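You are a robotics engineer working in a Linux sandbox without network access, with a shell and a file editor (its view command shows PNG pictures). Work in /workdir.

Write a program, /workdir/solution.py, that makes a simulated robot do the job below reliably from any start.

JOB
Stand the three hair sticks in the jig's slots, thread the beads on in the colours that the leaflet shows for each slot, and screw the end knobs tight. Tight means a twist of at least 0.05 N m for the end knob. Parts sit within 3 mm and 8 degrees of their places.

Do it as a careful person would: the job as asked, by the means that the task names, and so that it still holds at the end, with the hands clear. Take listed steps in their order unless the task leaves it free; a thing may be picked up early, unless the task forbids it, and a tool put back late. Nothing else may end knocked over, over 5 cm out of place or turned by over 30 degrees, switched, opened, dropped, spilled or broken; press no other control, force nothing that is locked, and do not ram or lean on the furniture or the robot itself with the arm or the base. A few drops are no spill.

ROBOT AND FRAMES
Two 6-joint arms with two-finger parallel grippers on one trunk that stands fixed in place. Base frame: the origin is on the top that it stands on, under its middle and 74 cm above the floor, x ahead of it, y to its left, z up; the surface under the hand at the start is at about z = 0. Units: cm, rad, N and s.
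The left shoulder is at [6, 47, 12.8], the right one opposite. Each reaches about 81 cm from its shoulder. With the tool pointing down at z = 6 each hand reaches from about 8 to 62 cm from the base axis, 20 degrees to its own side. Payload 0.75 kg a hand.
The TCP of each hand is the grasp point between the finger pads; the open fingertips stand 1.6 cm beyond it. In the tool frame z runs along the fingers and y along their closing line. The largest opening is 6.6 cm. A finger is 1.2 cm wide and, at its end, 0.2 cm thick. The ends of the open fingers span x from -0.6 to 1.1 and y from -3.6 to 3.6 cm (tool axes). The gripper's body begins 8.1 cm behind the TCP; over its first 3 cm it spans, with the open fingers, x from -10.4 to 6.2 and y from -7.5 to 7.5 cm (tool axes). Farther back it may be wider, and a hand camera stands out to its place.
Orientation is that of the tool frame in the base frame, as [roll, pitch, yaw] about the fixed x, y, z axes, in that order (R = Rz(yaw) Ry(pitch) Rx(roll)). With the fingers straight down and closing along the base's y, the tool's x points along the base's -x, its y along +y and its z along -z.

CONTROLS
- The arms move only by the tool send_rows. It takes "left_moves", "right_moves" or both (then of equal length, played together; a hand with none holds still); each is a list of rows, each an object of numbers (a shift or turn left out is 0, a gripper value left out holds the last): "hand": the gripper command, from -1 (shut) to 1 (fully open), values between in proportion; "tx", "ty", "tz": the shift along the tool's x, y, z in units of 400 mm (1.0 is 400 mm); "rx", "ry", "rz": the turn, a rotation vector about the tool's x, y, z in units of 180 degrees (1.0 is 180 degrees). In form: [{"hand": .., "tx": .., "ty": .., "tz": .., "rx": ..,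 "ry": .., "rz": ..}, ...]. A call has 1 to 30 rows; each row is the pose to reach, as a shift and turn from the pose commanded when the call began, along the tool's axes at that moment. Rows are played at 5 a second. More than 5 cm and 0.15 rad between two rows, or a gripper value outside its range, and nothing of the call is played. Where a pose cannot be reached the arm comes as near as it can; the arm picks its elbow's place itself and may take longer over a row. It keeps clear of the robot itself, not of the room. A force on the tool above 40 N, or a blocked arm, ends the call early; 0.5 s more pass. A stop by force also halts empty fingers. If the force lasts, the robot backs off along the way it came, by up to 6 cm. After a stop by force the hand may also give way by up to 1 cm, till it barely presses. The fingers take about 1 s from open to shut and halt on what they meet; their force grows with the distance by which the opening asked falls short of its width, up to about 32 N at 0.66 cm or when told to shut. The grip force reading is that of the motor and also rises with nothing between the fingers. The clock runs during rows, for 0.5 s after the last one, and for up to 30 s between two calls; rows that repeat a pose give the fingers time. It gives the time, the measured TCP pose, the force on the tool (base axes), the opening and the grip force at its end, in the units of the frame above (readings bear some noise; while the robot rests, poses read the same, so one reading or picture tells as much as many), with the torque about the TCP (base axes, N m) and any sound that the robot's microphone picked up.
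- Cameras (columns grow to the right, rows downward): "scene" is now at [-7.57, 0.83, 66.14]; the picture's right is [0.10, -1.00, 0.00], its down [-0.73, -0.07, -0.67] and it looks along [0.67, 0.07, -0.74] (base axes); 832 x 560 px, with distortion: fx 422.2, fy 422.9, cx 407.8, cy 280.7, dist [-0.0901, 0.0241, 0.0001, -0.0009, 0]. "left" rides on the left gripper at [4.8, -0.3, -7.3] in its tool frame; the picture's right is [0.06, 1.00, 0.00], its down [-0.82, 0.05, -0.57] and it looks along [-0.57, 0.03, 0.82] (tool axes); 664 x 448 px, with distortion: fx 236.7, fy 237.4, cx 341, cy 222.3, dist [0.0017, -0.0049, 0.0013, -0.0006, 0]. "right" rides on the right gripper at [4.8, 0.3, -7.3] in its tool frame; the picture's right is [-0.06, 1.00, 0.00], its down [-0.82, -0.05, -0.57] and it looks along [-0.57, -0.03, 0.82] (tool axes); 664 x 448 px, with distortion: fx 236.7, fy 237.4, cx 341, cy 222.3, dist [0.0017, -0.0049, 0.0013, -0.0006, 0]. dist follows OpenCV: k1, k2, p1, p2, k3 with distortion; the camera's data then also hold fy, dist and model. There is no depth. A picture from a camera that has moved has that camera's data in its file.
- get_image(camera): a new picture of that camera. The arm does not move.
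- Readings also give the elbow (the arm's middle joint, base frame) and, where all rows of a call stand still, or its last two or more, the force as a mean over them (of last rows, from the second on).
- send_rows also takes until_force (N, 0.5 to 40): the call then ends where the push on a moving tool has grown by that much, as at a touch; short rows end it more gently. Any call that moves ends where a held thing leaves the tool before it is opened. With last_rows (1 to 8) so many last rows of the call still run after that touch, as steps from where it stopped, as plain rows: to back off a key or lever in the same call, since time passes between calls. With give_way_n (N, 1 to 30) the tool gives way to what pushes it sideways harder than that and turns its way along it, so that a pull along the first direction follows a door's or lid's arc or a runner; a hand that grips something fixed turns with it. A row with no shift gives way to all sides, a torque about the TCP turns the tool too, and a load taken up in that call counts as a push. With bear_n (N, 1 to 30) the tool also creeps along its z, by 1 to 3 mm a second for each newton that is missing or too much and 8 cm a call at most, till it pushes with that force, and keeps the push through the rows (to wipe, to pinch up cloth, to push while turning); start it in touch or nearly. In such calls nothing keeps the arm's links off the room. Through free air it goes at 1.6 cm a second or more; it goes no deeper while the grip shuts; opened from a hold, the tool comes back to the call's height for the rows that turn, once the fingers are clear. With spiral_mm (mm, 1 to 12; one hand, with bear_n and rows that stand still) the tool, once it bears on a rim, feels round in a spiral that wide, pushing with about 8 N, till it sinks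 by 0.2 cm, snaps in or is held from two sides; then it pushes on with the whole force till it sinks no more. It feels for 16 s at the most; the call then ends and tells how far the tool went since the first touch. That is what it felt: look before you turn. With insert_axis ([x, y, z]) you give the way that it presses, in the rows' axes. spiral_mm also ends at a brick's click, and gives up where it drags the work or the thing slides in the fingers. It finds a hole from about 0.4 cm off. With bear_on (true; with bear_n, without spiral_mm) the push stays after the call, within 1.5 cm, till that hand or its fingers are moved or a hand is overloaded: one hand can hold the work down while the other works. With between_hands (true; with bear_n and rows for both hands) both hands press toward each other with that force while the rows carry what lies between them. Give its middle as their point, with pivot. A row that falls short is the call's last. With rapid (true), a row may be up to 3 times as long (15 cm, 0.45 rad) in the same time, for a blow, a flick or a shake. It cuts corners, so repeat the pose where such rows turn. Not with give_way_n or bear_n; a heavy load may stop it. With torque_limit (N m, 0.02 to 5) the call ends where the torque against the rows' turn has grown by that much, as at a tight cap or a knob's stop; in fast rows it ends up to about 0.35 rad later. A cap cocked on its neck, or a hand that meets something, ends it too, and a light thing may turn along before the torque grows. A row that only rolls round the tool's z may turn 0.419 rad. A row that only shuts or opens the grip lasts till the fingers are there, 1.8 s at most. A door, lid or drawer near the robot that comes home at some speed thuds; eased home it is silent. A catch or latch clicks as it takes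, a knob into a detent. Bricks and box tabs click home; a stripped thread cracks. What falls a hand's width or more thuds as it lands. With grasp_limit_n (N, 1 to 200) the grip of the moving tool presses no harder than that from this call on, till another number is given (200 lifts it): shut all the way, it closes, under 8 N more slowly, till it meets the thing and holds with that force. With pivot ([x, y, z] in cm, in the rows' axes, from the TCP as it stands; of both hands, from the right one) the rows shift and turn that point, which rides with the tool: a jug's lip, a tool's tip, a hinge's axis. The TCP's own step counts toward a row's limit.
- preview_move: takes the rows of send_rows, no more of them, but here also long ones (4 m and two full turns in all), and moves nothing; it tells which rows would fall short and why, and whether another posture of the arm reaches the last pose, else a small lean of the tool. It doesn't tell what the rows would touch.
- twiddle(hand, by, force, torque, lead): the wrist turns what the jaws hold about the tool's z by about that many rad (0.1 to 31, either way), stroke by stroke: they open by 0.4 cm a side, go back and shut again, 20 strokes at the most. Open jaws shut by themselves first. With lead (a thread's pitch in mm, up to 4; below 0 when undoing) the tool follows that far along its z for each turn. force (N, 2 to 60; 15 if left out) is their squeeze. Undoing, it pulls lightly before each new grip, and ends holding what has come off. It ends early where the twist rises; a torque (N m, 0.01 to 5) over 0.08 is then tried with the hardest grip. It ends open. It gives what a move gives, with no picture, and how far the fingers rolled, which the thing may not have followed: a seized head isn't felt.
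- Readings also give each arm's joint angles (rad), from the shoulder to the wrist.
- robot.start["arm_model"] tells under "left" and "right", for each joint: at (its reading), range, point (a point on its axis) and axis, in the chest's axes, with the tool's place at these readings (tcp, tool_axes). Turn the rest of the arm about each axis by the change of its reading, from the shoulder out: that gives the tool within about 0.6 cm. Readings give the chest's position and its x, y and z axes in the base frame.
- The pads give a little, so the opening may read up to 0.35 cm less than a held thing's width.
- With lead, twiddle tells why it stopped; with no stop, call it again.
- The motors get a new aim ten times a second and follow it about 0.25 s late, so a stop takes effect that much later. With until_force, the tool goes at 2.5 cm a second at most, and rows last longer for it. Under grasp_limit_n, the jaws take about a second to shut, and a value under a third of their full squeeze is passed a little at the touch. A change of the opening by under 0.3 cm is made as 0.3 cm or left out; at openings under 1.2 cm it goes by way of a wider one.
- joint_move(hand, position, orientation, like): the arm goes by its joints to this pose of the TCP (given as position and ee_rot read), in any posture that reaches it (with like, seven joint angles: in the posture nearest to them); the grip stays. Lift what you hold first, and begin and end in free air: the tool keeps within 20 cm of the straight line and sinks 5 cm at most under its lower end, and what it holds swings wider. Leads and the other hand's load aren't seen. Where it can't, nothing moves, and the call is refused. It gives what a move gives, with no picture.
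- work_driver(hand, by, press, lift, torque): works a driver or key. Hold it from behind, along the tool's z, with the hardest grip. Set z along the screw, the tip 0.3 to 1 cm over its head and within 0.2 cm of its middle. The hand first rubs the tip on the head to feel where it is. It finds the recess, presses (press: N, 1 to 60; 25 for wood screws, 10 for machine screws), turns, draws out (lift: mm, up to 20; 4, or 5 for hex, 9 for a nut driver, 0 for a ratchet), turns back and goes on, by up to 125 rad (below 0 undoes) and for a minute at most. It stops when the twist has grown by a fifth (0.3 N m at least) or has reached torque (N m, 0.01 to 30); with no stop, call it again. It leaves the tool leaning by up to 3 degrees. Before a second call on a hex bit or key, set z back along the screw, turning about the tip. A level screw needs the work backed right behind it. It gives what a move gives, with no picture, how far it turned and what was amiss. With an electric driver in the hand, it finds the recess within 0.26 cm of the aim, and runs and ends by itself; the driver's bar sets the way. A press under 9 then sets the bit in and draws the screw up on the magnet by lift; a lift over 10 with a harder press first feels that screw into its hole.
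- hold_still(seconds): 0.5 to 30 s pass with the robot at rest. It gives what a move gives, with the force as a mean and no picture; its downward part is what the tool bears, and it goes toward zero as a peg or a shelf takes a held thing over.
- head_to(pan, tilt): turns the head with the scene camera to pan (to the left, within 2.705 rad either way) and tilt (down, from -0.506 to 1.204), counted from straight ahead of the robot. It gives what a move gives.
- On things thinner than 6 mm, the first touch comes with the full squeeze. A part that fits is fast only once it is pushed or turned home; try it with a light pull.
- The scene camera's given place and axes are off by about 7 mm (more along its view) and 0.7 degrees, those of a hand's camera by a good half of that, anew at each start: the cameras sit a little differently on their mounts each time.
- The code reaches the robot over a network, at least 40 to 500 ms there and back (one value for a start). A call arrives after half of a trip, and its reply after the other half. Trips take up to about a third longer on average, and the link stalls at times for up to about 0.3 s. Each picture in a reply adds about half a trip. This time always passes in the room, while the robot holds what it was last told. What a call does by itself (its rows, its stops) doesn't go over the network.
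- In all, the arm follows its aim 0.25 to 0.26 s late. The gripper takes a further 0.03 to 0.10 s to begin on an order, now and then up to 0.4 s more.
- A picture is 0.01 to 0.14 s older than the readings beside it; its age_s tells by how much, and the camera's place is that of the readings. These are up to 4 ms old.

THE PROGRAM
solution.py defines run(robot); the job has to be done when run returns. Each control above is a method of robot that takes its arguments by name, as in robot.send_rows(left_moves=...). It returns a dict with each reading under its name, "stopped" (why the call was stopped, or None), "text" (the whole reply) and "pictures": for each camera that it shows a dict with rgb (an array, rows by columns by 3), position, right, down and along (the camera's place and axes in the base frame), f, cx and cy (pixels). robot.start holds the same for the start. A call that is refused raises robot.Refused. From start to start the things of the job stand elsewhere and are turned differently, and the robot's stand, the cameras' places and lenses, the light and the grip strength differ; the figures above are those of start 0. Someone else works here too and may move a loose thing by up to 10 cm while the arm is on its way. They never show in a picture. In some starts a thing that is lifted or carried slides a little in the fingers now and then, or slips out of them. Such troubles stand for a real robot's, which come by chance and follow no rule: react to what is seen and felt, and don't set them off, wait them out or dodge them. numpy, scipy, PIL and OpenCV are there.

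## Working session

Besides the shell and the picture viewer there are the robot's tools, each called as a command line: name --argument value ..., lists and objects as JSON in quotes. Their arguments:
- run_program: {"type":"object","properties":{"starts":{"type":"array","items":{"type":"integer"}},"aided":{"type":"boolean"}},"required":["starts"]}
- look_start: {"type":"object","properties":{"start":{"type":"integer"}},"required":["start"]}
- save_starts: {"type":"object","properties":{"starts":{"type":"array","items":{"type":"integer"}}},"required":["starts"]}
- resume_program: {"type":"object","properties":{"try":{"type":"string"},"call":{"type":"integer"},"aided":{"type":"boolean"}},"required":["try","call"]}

Start 0 reads:
time_s: 0.0
left_position: [37.85, 45.03, 31.12]
left_ee_rot: [3.138, -0.014, 3.142]
left_force: [0.4, -0.2, 0.2]
left_ft_torque: [-0.02, 0.0, -0.03]
left_gripper_width: 6.59
left_grasp_force: 0.0
left_joint angles: [0.063, -0.089, 0.0, 1.395, -0.002, 1.852, 0.063]
left_elbow: [9.28, 46.79, 43.2]
right_position: [39.53, -47.03, 20.32]
right_ee_rot: [-3.14, -0.014, -3.138]
right_force: [-0.2, 0.1, 0.3]
right_ft_torque: [0.0, 0.0, 0.0]
right_gripper_width: 6.59
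right_grasp_force: 0.0
right_joint angles: [0.0, -0.066, 0.0, 1.731, -0.002, 1.491, -0.003]
right_elbow: [10.0, -46.99, 43.11]
chest position: [0.02, -0.0, 12.8]
chest axes: [[1.0, 0.0, 0.0], [0.0, 1.0, 0.0], [0.0, 0.0, 1.0]]
head pan, tilt: [0.098, 0.831]
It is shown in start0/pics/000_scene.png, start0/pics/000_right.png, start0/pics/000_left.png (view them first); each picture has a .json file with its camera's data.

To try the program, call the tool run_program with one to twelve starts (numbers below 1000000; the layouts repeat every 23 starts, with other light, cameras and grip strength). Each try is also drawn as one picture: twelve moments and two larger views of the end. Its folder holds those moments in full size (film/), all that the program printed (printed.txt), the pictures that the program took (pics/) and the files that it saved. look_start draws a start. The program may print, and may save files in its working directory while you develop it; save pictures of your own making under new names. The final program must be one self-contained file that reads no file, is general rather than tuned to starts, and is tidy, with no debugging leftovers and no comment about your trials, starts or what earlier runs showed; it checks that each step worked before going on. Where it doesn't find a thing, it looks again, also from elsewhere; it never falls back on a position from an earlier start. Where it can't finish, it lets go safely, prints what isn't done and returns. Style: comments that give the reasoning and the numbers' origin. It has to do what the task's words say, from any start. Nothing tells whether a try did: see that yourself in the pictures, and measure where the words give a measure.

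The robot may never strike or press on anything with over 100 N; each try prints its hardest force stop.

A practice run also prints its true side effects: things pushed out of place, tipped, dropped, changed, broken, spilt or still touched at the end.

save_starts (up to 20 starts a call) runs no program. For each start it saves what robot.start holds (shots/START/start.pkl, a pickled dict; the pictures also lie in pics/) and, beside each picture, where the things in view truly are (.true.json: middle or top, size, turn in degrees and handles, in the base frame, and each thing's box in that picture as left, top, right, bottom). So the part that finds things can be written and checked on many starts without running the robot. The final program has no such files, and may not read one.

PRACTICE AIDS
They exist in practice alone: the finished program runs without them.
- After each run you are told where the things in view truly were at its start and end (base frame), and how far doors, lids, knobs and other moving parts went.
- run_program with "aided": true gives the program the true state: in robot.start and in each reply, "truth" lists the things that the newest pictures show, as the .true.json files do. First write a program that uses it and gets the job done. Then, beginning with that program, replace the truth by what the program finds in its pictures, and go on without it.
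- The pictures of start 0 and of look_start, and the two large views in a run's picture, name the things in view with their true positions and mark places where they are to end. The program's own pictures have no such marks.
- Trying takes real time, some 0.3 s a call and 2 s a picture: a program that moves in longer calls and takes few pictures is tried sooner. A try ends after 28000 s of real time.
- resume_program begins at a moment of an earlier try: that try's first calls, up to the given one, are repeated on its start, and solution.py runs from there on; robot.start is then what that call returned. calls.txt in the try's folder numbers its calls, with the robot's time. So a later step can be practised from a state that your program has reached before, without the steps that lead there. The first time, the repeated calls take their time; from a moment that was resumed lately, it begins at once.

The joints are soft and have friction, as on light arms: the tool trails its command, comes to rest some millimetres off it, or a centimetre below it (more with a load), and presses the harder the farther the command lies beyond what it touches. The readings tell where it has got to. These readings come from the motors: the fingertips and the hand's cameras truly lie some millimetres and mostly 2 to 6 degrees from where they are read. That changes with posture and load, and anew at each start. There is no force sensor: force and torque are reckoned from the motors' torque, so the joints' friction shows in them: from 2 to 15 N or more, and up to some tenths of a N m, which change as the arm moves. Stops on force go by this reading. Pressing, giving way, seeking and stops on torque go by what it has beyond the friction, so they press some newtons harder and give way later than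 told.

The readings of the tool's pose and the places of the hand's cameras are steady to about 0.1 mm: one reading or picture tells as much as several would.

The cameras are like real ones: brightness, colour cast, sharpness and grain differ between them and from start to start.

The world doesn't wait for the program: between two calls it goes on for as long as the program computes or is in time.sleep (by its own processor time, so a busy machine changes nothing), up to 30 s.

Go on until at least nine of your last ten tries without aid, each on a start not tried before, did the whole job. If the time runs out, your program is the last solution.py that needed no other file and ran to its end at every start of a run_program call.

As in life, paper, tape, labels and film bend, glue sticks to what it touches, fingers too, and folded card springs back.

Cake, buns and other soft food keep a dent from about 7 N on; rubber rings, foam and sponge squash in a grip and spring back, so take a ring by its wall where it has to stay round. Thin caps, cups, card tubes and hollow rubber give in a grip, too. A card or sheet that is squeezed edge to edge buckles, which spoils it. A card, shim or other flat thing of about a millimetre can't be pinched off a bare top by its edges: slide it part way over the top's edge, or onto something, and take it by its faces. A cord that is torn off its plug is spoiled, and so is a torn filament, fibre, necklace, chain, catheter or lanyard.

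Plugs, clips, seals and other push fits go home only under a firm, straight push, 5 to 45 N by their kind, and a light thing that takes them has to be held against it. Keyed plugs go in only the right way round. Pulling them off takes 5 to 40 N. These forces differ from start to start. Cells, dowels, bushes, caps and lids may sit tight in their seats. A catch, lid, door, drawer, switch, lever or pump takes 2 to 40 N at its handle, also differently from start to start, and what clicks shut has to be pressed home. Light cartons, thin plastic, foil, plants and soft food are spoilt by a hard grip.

```bash
cd /workdir; ls -laR . | head -50; cat start0/pics/*.json; nproc; free -g; python3 -c "import cv2, scipy, numpy, sys; print(cv2.__version__, scipy.__version__, numpy.__version__, sys.version)"; pip list 2>/dev/null | head -80
```

```text
.:
total 16
drwxr-xr-x  4 agent agent 4096 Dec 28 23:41 .
drwxr-xr-x 22 root  root  4096 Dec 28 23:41 ..
drwxr-xr-x  2 agent agent 4096 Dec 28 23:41 pics
drwxr-xr-x  3 agent agent 4096 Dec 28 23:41 start0

./pics:
total 8
drwxr-xr-x 2 agent agent 4096 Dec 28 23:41 .
drwxr-xr-x 4 agent agent 4096 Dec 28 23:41 ..

./start0:
total 12
drwxr-xr-x 3 agent agent 4096 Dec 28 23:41 .
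drwxr-xr-x 4 agent agent 4096 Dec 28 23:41 ..
drwxr-xr-x 2 agent agent 4096 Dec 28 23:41 pics

./start0/pics:
total 1500
drwxr-xr-x 2 agent agent   4096 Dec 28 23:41 .
drwxr-xr-x 3 agent agent   4096 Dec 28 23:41 ..
-rw-r--r-- 1 agent agent    273 Jan  1  1970 000_left.json
-rw-r--r-- 1 agent agent 464842 Jan  1  1970 000_left.png
-rw-r--r-- 1 agent agent    276 Jan  1  1970 000_right.json
-rw-r--r-- 1 agent agent 451286 Jan  1  1970 000_right.png
-rw-r--r-- 1 agent agent    273 Jan  1  1970 000_scene.json
-rw-r--r-- 1 agent agent 592320 Jan  1  1970 000_scene.png
{"position": [33.36, 44.74, 38.4], "right": [-0.0601, 0.9982, 0.0025], "down": [0.8244, 0.0482, 0.5641], "along": [0.5629, 0.0359, -0.8257], "f": 236.7, "cx": 341.0, "cy": 222.3, "fy": 237.4, "dist": [0.0017, -0.0049, 0.0013, -0.0006, 0], "model": "radial", "age_s": 0.026}{"position": [34.82, -46.79, 27.7], "right": [0.0562, 0.9984, -0.0048], "down": [0.8243, -0.0437, 0.5645], "along": [0.5635, -0.0356, -0.8255], "f": 236.7, "cx": 341.0, "cy": 222.3, "fy": 237.4, "dist": [0.0017, -0.0049, 0.0013, -0.0006, 0], "model": "radial", "age_s": 0.038}{"position": [-7.57, 0.83, 66.14], "right": [0.0974, -0.9952, 0.0], "down": [-0.7346, -0.0719, -0.6747], "along": [0.6715, 0.0657, -0.7381], "f": 422.2, "cx": 407.8, "cy": 280.7, "fy": 422.9, "dist": [-0.0901, 0.0241, 0.0001, -0.0009, 0], "model": "radial", "age_s": 0.029}2
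               total        used        free      shared  buff/cache   available
Mem:               3           0           3           0           0           3
Swap:              0           0           0
4.12.0 1.16.1 2.3.5 3.13.15 (main, Aug  5 2026, 12:25:43) [GCC 15.3.0]
```

View /workdir/start0/pics/000_scene.png

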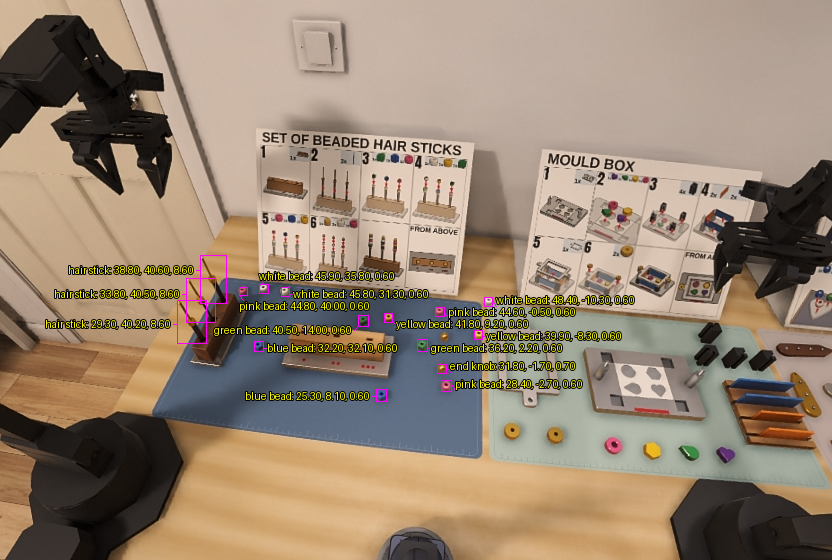

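View /workdir/start0/pics/000_right.png

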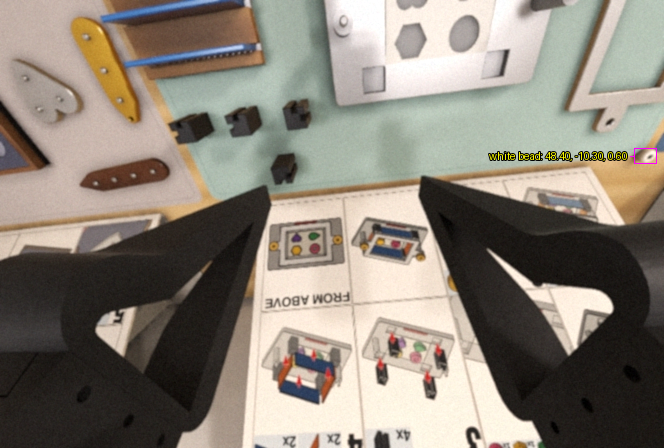

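View /workdir/start0/pics/000_left.png

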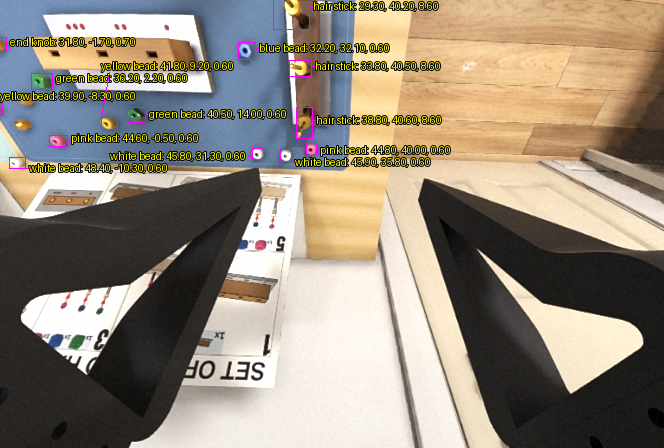

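save_starts --starts '[0,1,2,3,4,5,6,7,8,9,10,11]'

```text
shots/0: start.pkl, pics/000_scene.true.json, pics/000_right.true.json, pics/000_left.true.json
shots/1: start.pkl, pics/000_scene.true.json, pics/000_right.true.json, pics/000_left.true.json
shots/2: start.pkl, pics/000_scene.true.json, pics/000_right.true.json, pics/000_left.true.json
shots/3: start.pkl, pics/000_scene.true.json, pics/000_right.true.json, pics/000_left.true.json
shots/4: start.pkl, pics/000_scene.true.json, pics/000_right.true.json, pics/000_left.true.json
shots/5: start.pkl, pics/000_scene.true.json, pics/000_right.true.json, pics/000_left.true.json
shots/6: start.pkl, pics/000_scene.true.json, pics/000_right.true.json, pics/000_left.true.json
shots/7: start.pkl, pics/000_scene.true.json, pics/000_right.true.json, pics/000_left.true.json
shots/8: start.pkl, pics/000_scene.true.json, pics/000_right.true.json, pics/000_left.true.json
shots/9: start.pkl, pics/000_scene.true.json, pics/000_right.true.json, pics/000_left.true.json
shots/10: start.pkl, pics/000_scene.true.json, pics/000_right.true.json, pics/000_left.true.json
shots/11: start.pkl, pics/000_scene.true.json, pics/000_right.true.json, pics/000_left.true.json
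```

```bash
cd /workdir; ls -R shots/0; cat shots/0/pics/000_scene.true.json; python3 -c "
import pickle
d=pickle.load(open('shots/0/start.pkl','rb'))
for k,v in d.items():
    if k=='pictures':
        for c,p in v.items():
            print(c,{a:(b if a!='rgb' else b.shape) for a,b in p.items()})
    else: print(k,':',v)
"
```

```text
shots/0:
pics
start.pkl

shots/0/pics:
000_left.json
000_left.png
000_left.true.json
000_right.json
000_right.png
000_right.true.json
000_scene.json
000_scene.png
000_scene.true.json
{"time_s": 0.0, "things": [{"name": "hair stick", "centre": [29.3, 40.2, 8.6], "size": [1.3, 1.3, 15.5], "yaw": -66.0, "tilt": 3, "foot_top_z": [0.8, 16.3], "box": [177, 300, 206, 343]}, {"name": "green bead", "centre": [36.2, 2.2, 0.6], "size": [1.4, 1.4, 1.2], "yaw": 155.0, "tilt": 0, "foot_top_z": [0.0, 1.2], "box": [417, 339, 427, 351]}, {"name": "white bead", "centre": [45.8, 31.3, 0.6], "size": [1.6, 1.6, 1.2], "yaw": -161.0, "tilt": 0, "foot_top_z": [0.0, 1.2], "box": [281, 287, 289, 296]}, {"name": "pink bead", "centre": [44.6, -0.5, 0.6], "size": [1.6, 1.6, 1.2], "yaw": -46.0, "tilt": 0, "foot_top_z": [0.0, 1.2], "box": [435, 307, 444, 316]}, {"name": "white bead", "centre": [45.9, 35.8, 0.6], "size": [1.6, 1.6, 1.2], "yaw": 124.0, "tilt": 0, "foot_top_z": [0.0, 1.2], "box": [259, 284, 268, 293]}, {"name": "hair stick", "centre": [33.8, 40.5, 8.6], "size": [1.3, 1.3, 15.5], "yaw": -131.0, "tilt": 3, "foot_top_z": [0.8, 16.3], "box": [186, 278, 215, 322]}, {"name": "blue bead", "centre": [25.3, 8.1, 0.6], "size": [1.8, 1.5, 1.2], "yaw": -64.0, "tilt": 0, "foot_top_z": [0.0, 1.2], "box": [376, 389, 386, 401]}, {"name": "yellow bead", "centre": [39.9, -8.3, 0.6], "size": [1.6, 1.6, 1.2], "yaw": -71.0, "tilt": 0, "foot_top_z": [0.0, 1.2], "box": [474,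 330, 482, 339]}, {"name": "blue bead", "centre": [32.2, 32.1, 0.6], "size": [1.8, 1.5, 1.2], "yaw": 19.0, "tilt": 0, "foot_top_z": [0.0, 1.2], "box": [254, 341, 263, 351]}, {"name": "white bead", "centre": [48.4, -10.3, 0.6], "size": [1.6, 1.6, 1.2], "yaw": -110.0, "tilt": 0, "foot_top_z": [0.0, 1.2], "box": [484, 297, 492, 306]}, {"name": "hair stick", "centre": [38.8, 40.6, 8.6], "size": [1.3, 1.3, 15.5], "yaw": -21.0, "tilt": 3, "foot_top_z": [0.8, 16.3], "box": [200, 255, 226, 303]}, {"name": "pink bead", "centre": [44.8, 40.0, 0.6], "size": [1.6, 1.6, 1.2], "yaw": 142.0, "tilt": 0, "foot_top_z": [0.0, 1.2], "box": [239, 287, 247, 295]}, {"name": "green bead", "centre": [40.5, 14.0, 0.6], "size": [1.4, 1.4, 1.2], "yaw": -53.0, "tilt": 0, "foot_top_z": [0.0, 1.2], "box": [358, 315, 368, 326]}, {"name": "yellow bead", "centre": [41.8, 9.2, 0.6], "size": [1.6, 1.6, 1.2], "yaw": 57.0, "tilt": 0, "foot_top_z": [0.0, 1.2], "box": [384, 313, 392, 322]}, {"name": "pink bead", "centre": [28.4, -2.7, 0.6], "size": [1.6, 1.6, 1.2], "yaw": -164.0, "tilt": 0, "foot_top_z": [0.0, 1.2], "box": [441, 380, 451, 391]}, {"name": "end knob", "centre": [31.8, -1.7, 0.7], "size": [1.4, 1.4, 1.5], "yaw": -160.0, "tilt": 0, "foot_top_z": [0.0, 1.5], "box": [437, 364, 446, 373]}]}stopped : None
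text : time_s: 0.0
left_position: [37.85, 45.03, 31.12]
left_ee_rot: [3.138, -0.014, 3.142]
left_force: [0.4, -0.2, 0.2]
left_ft_torque: [-0.02, 0.0, -0.03]
left_gripper_width: 6.59
left_grasp_force: 0.0
left_joint angles: [0.063, -0.089, 0.0, 1.395, -0.002, 1.852, 0.063]
left_elbow: [9.28, 46.79, 43.2]
right_position: [39.53, -47.03, 20.32]
right_ee_rot: [-3.14, -0.014, -3.138]
right_force: [-0.2, 0.1, 0.3]
right_ft_torque: [0.0, 0.0, 0.0]
right_gripper_width: 6.59
right_grasp_force: 0.0
right_joint angles: [0.0, -0.066, 0.0, 1.731, -0.002, 1.491, -0.003]
right_elbow: [10.0, -46.99, 43.11]
chest position: [0.02, -0.0, 12.8]
chest axes: [[1.0, 0.0, 0.0], [0.0, 1.0, 0.0], [0.0, 0.0, 1.0]]
head pan, tilt: [0.098, 0.831]
time_s : 0.0
left_position : [37.85, 45.03, 31.12]
left_ee_rot : [3.138, -0.014, 3.142]
left_force : [0.4, -0.2, 0.2]
left_ft_torque : [-0.02, 0.0, -0.03]
left_gripper_width : 6.59
left_grasp_force : 0.0
left_joint angles : [0.063, -0.089, 0.0, 1.395, -0.002, 1.852, 0.063]
left_elbow : [9.28, 46.79, 43.2]
right_position : [39.53, -47.03, 20.32]
right_ee_rot : [-3.14, -0.014, -3.138]
right_force : [-0.2, 0.1, 0.3]
right_ft_torque : [0.0, 0.0, 0.0]
right_gripper_width : 6.59
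right_grasp_force : 0.0
right_joint angles : [0.0, -0.066, 0.0, 1.731, -0.002, 1.491, -0.003]
right_elbow : [10.0, -46.99, 43.11]
chest position : [0.02, -0.0, 12.8]
chest axes : [[1.0, 0.0, 0.0], [0.0, 1.0, 0.0], [0.0, 0.0, 1.0]]
head pan, tilt : [0.098, 0.831]
scene {'position': array([-7.57,  0.83, 66.14]), 'right': array([ 0.0974, -0.9952,  0.    ]), 'down': array([-0.7346, -0.0719, -0.6747]), 'along': array([ 0.6715,  0.0657, -0.7381]), 'f': 422.2, 'cx': 407.8, 'cy': 280.7, 'fy': 422.9, 'dist': array([-0.0901,  0.0241,  0.0001, -0.0009,  0.    ]), 'model': 'radial', 'age_s': 0.029, 'rgb': (560, 832, 3)}
right {'position': array([ 34.82, -46.79,  27.7 ]), 'right': array([ 0.0562,  0.9984, -0.0048]), 'down': array([ 0.8243, -0.0437,  0.5645]), 'along': array([ 0.5635, -0.0356, -0.8255]), 'f': 236.7, 'cx': 341.0, 'cy': 222.3, 'fy': 237.4, 'dist': array([ 0.0017, -0.0049,  0.0013, -0.0006,  0.    ]), 'model': 'radial', 'age_s': 0.038, 'rgb': (448, 664, 3)}
left {'position': array([33.36, 44.74, 38.4 ]), 'right': array([-0.0601,  0.9982,  0.0025]), 'down': array([0.8244, 0.0482, 0.5641]), 'along': array([ 0.5629,  0.0359, -0.8257]), 'f': 236.7, 'cx': 341.0, 'cy': 222.3, 'fy': 237.4, 'dist': array([ 0.0017, -0.0049,  0.0013, -0.0006,  0.    ]), 'model': 'radial', 'age_s': 0.026, 'rgb': (448, 664, 3)}
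arm_model : {'left': {'at': [0.06336, -0.08831, 0.0, 1.39365, -0.00262, 1.85179, 0.06231], 'range': [[-3.05433, 3.05433], [-1.81514, 1.22173], [0.0, 0.0], [0.03491, 3.10669], [-3.05433, 3.05433], [-1.8326, 2.19911], [-3.05433, 3.05433]], 'point': [[6.0, 47.0, -4.8], [6.0, 47.0, 0.0], [6.0, 47.0, 0.0], [9.28, 46.79, 30.41], [28.54, 45.57, 35.66], [38.17, 44.96, 38.28], [38.01, 45.0, 27.81]], 'axis': [[0.0, 0.0, -1.0], [0.0633, 0.998, 0.0], [0.0, 0.0, 0.0], [0.0633, 0.998, 0.0], [-0.9631, 0.0611, -0.2622], [0.0626, 0.998, 0.0025], [0.0155, -0.0035, 0.9999]], 'slides': [False, False, False, False, False, False, False], 'tcp': [37.87, 45.03, 18.31], 'tool_axes': [[-0.9999, -0.0004, 0.0147], [-0.0004, 1.0, 0.0035], [-0.0147, 0.0035, -0.9999]]}, 'right': {'at': [0.00087, -0.06632, 0.0, 1.73189, -0.00262, 1.49121, -0.00367], 'range': [[-3.05433, 3.05433], [-1.81514, 1.22173], [0.0, 0.0], [0.03491, 3.10669], [-3.05433, 3.05433], [-1.8326, 2.19911], [-3.05433, 3.05433]], 'point': [[6.0, -47.0, -4.8], [6.0, -47.0, 0.0], [6.0, -47.0, 0.0], [9.95, -47.0, 30.33], [29.86, -46.98, 28.44], [39.82, -46.97, 27.49], [39.66, -47.0, 17.02]], 'axis': [[0.0, 0.0, 1.0], [-0.0009, 1.0, 0.0], [0.0, 0.0, 0.0], [-0.0009, 1.0, 0.0], [0.9955, 0.0008, -0.0946], [-0.0011, 1.0, -0.0026], [-0.0152, -0.0026, -0.9999]], 'slides': [False, False, False, False, False, False, False], 'tcp': [39.52, -47.02, 7.52], 'tool_axes': [[-0.9999, -0.004, 0.0144], [-0.004, 1.0, -0.0025], [-0.0144, -0.0026, -0.9999]]}}
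```

View /workdir/shots/0/pics/000_scene.png

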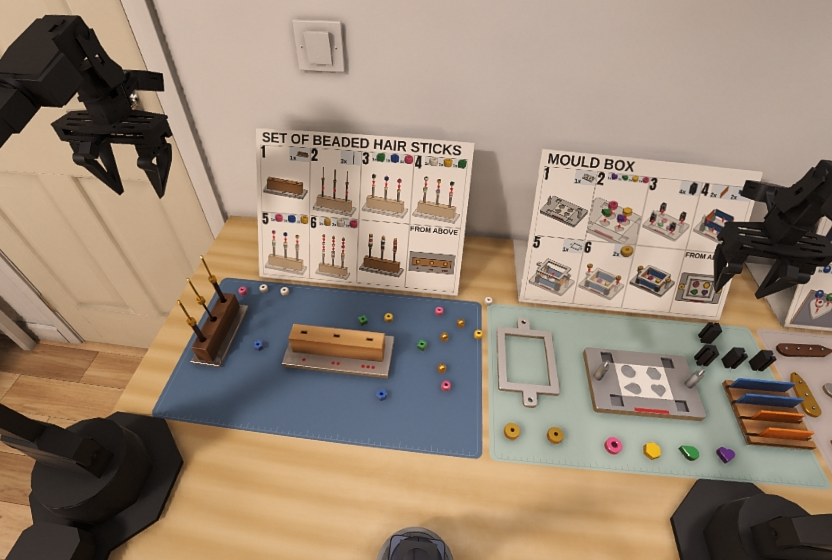

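```bash
cd /workdir; mkdir -p v; cat > zoom.py <<'E'
import sys, cv2
p=sys.argv[1]; x0,y0,x1,y1=map(int,sys.argv[2:6]); s=float(sys.argv[6]); o=sys.argv[7] if len(sys.argv)>7 else 'v/z.png'
im=cv2.imread(p)[y0:y1,x0:x1]
if len(sys.argv)>8: im=im[::-1,::-1]
cv2.imwrite(o,cv2.resize(im,None,fx=s,fy=s,interpolation=cv2.INTER_CUBIC))
E
python3 zoom.py shots/0/pics/000_scene.png 245 120 485 305 6 v/z.png
python3 -c "
import cv2,numpy as np
ims=[cv2.imread(f'shots/{i}/pics/000_scene.png') for i in range(12)]
print([i.shape for i in ims])
for k in range(3):
    a=ims[4*k:4*k+4]
    cv2.imwrite(f'v/m{k}.png',np.vstack([np.hstack(a[:2]),np.hstack(a[2:])]))
"
```

```text
[(560, 832, 3), (560, 832, 3), (560, 832, 3), (560, 832, 3), (560, 832, 3), (560, 832, 3), (560, 832, 3), (560, 832, 3), (560, 832, 3), (560, 832, 3), (560, 832, 3), (560, 832, 3)]
```

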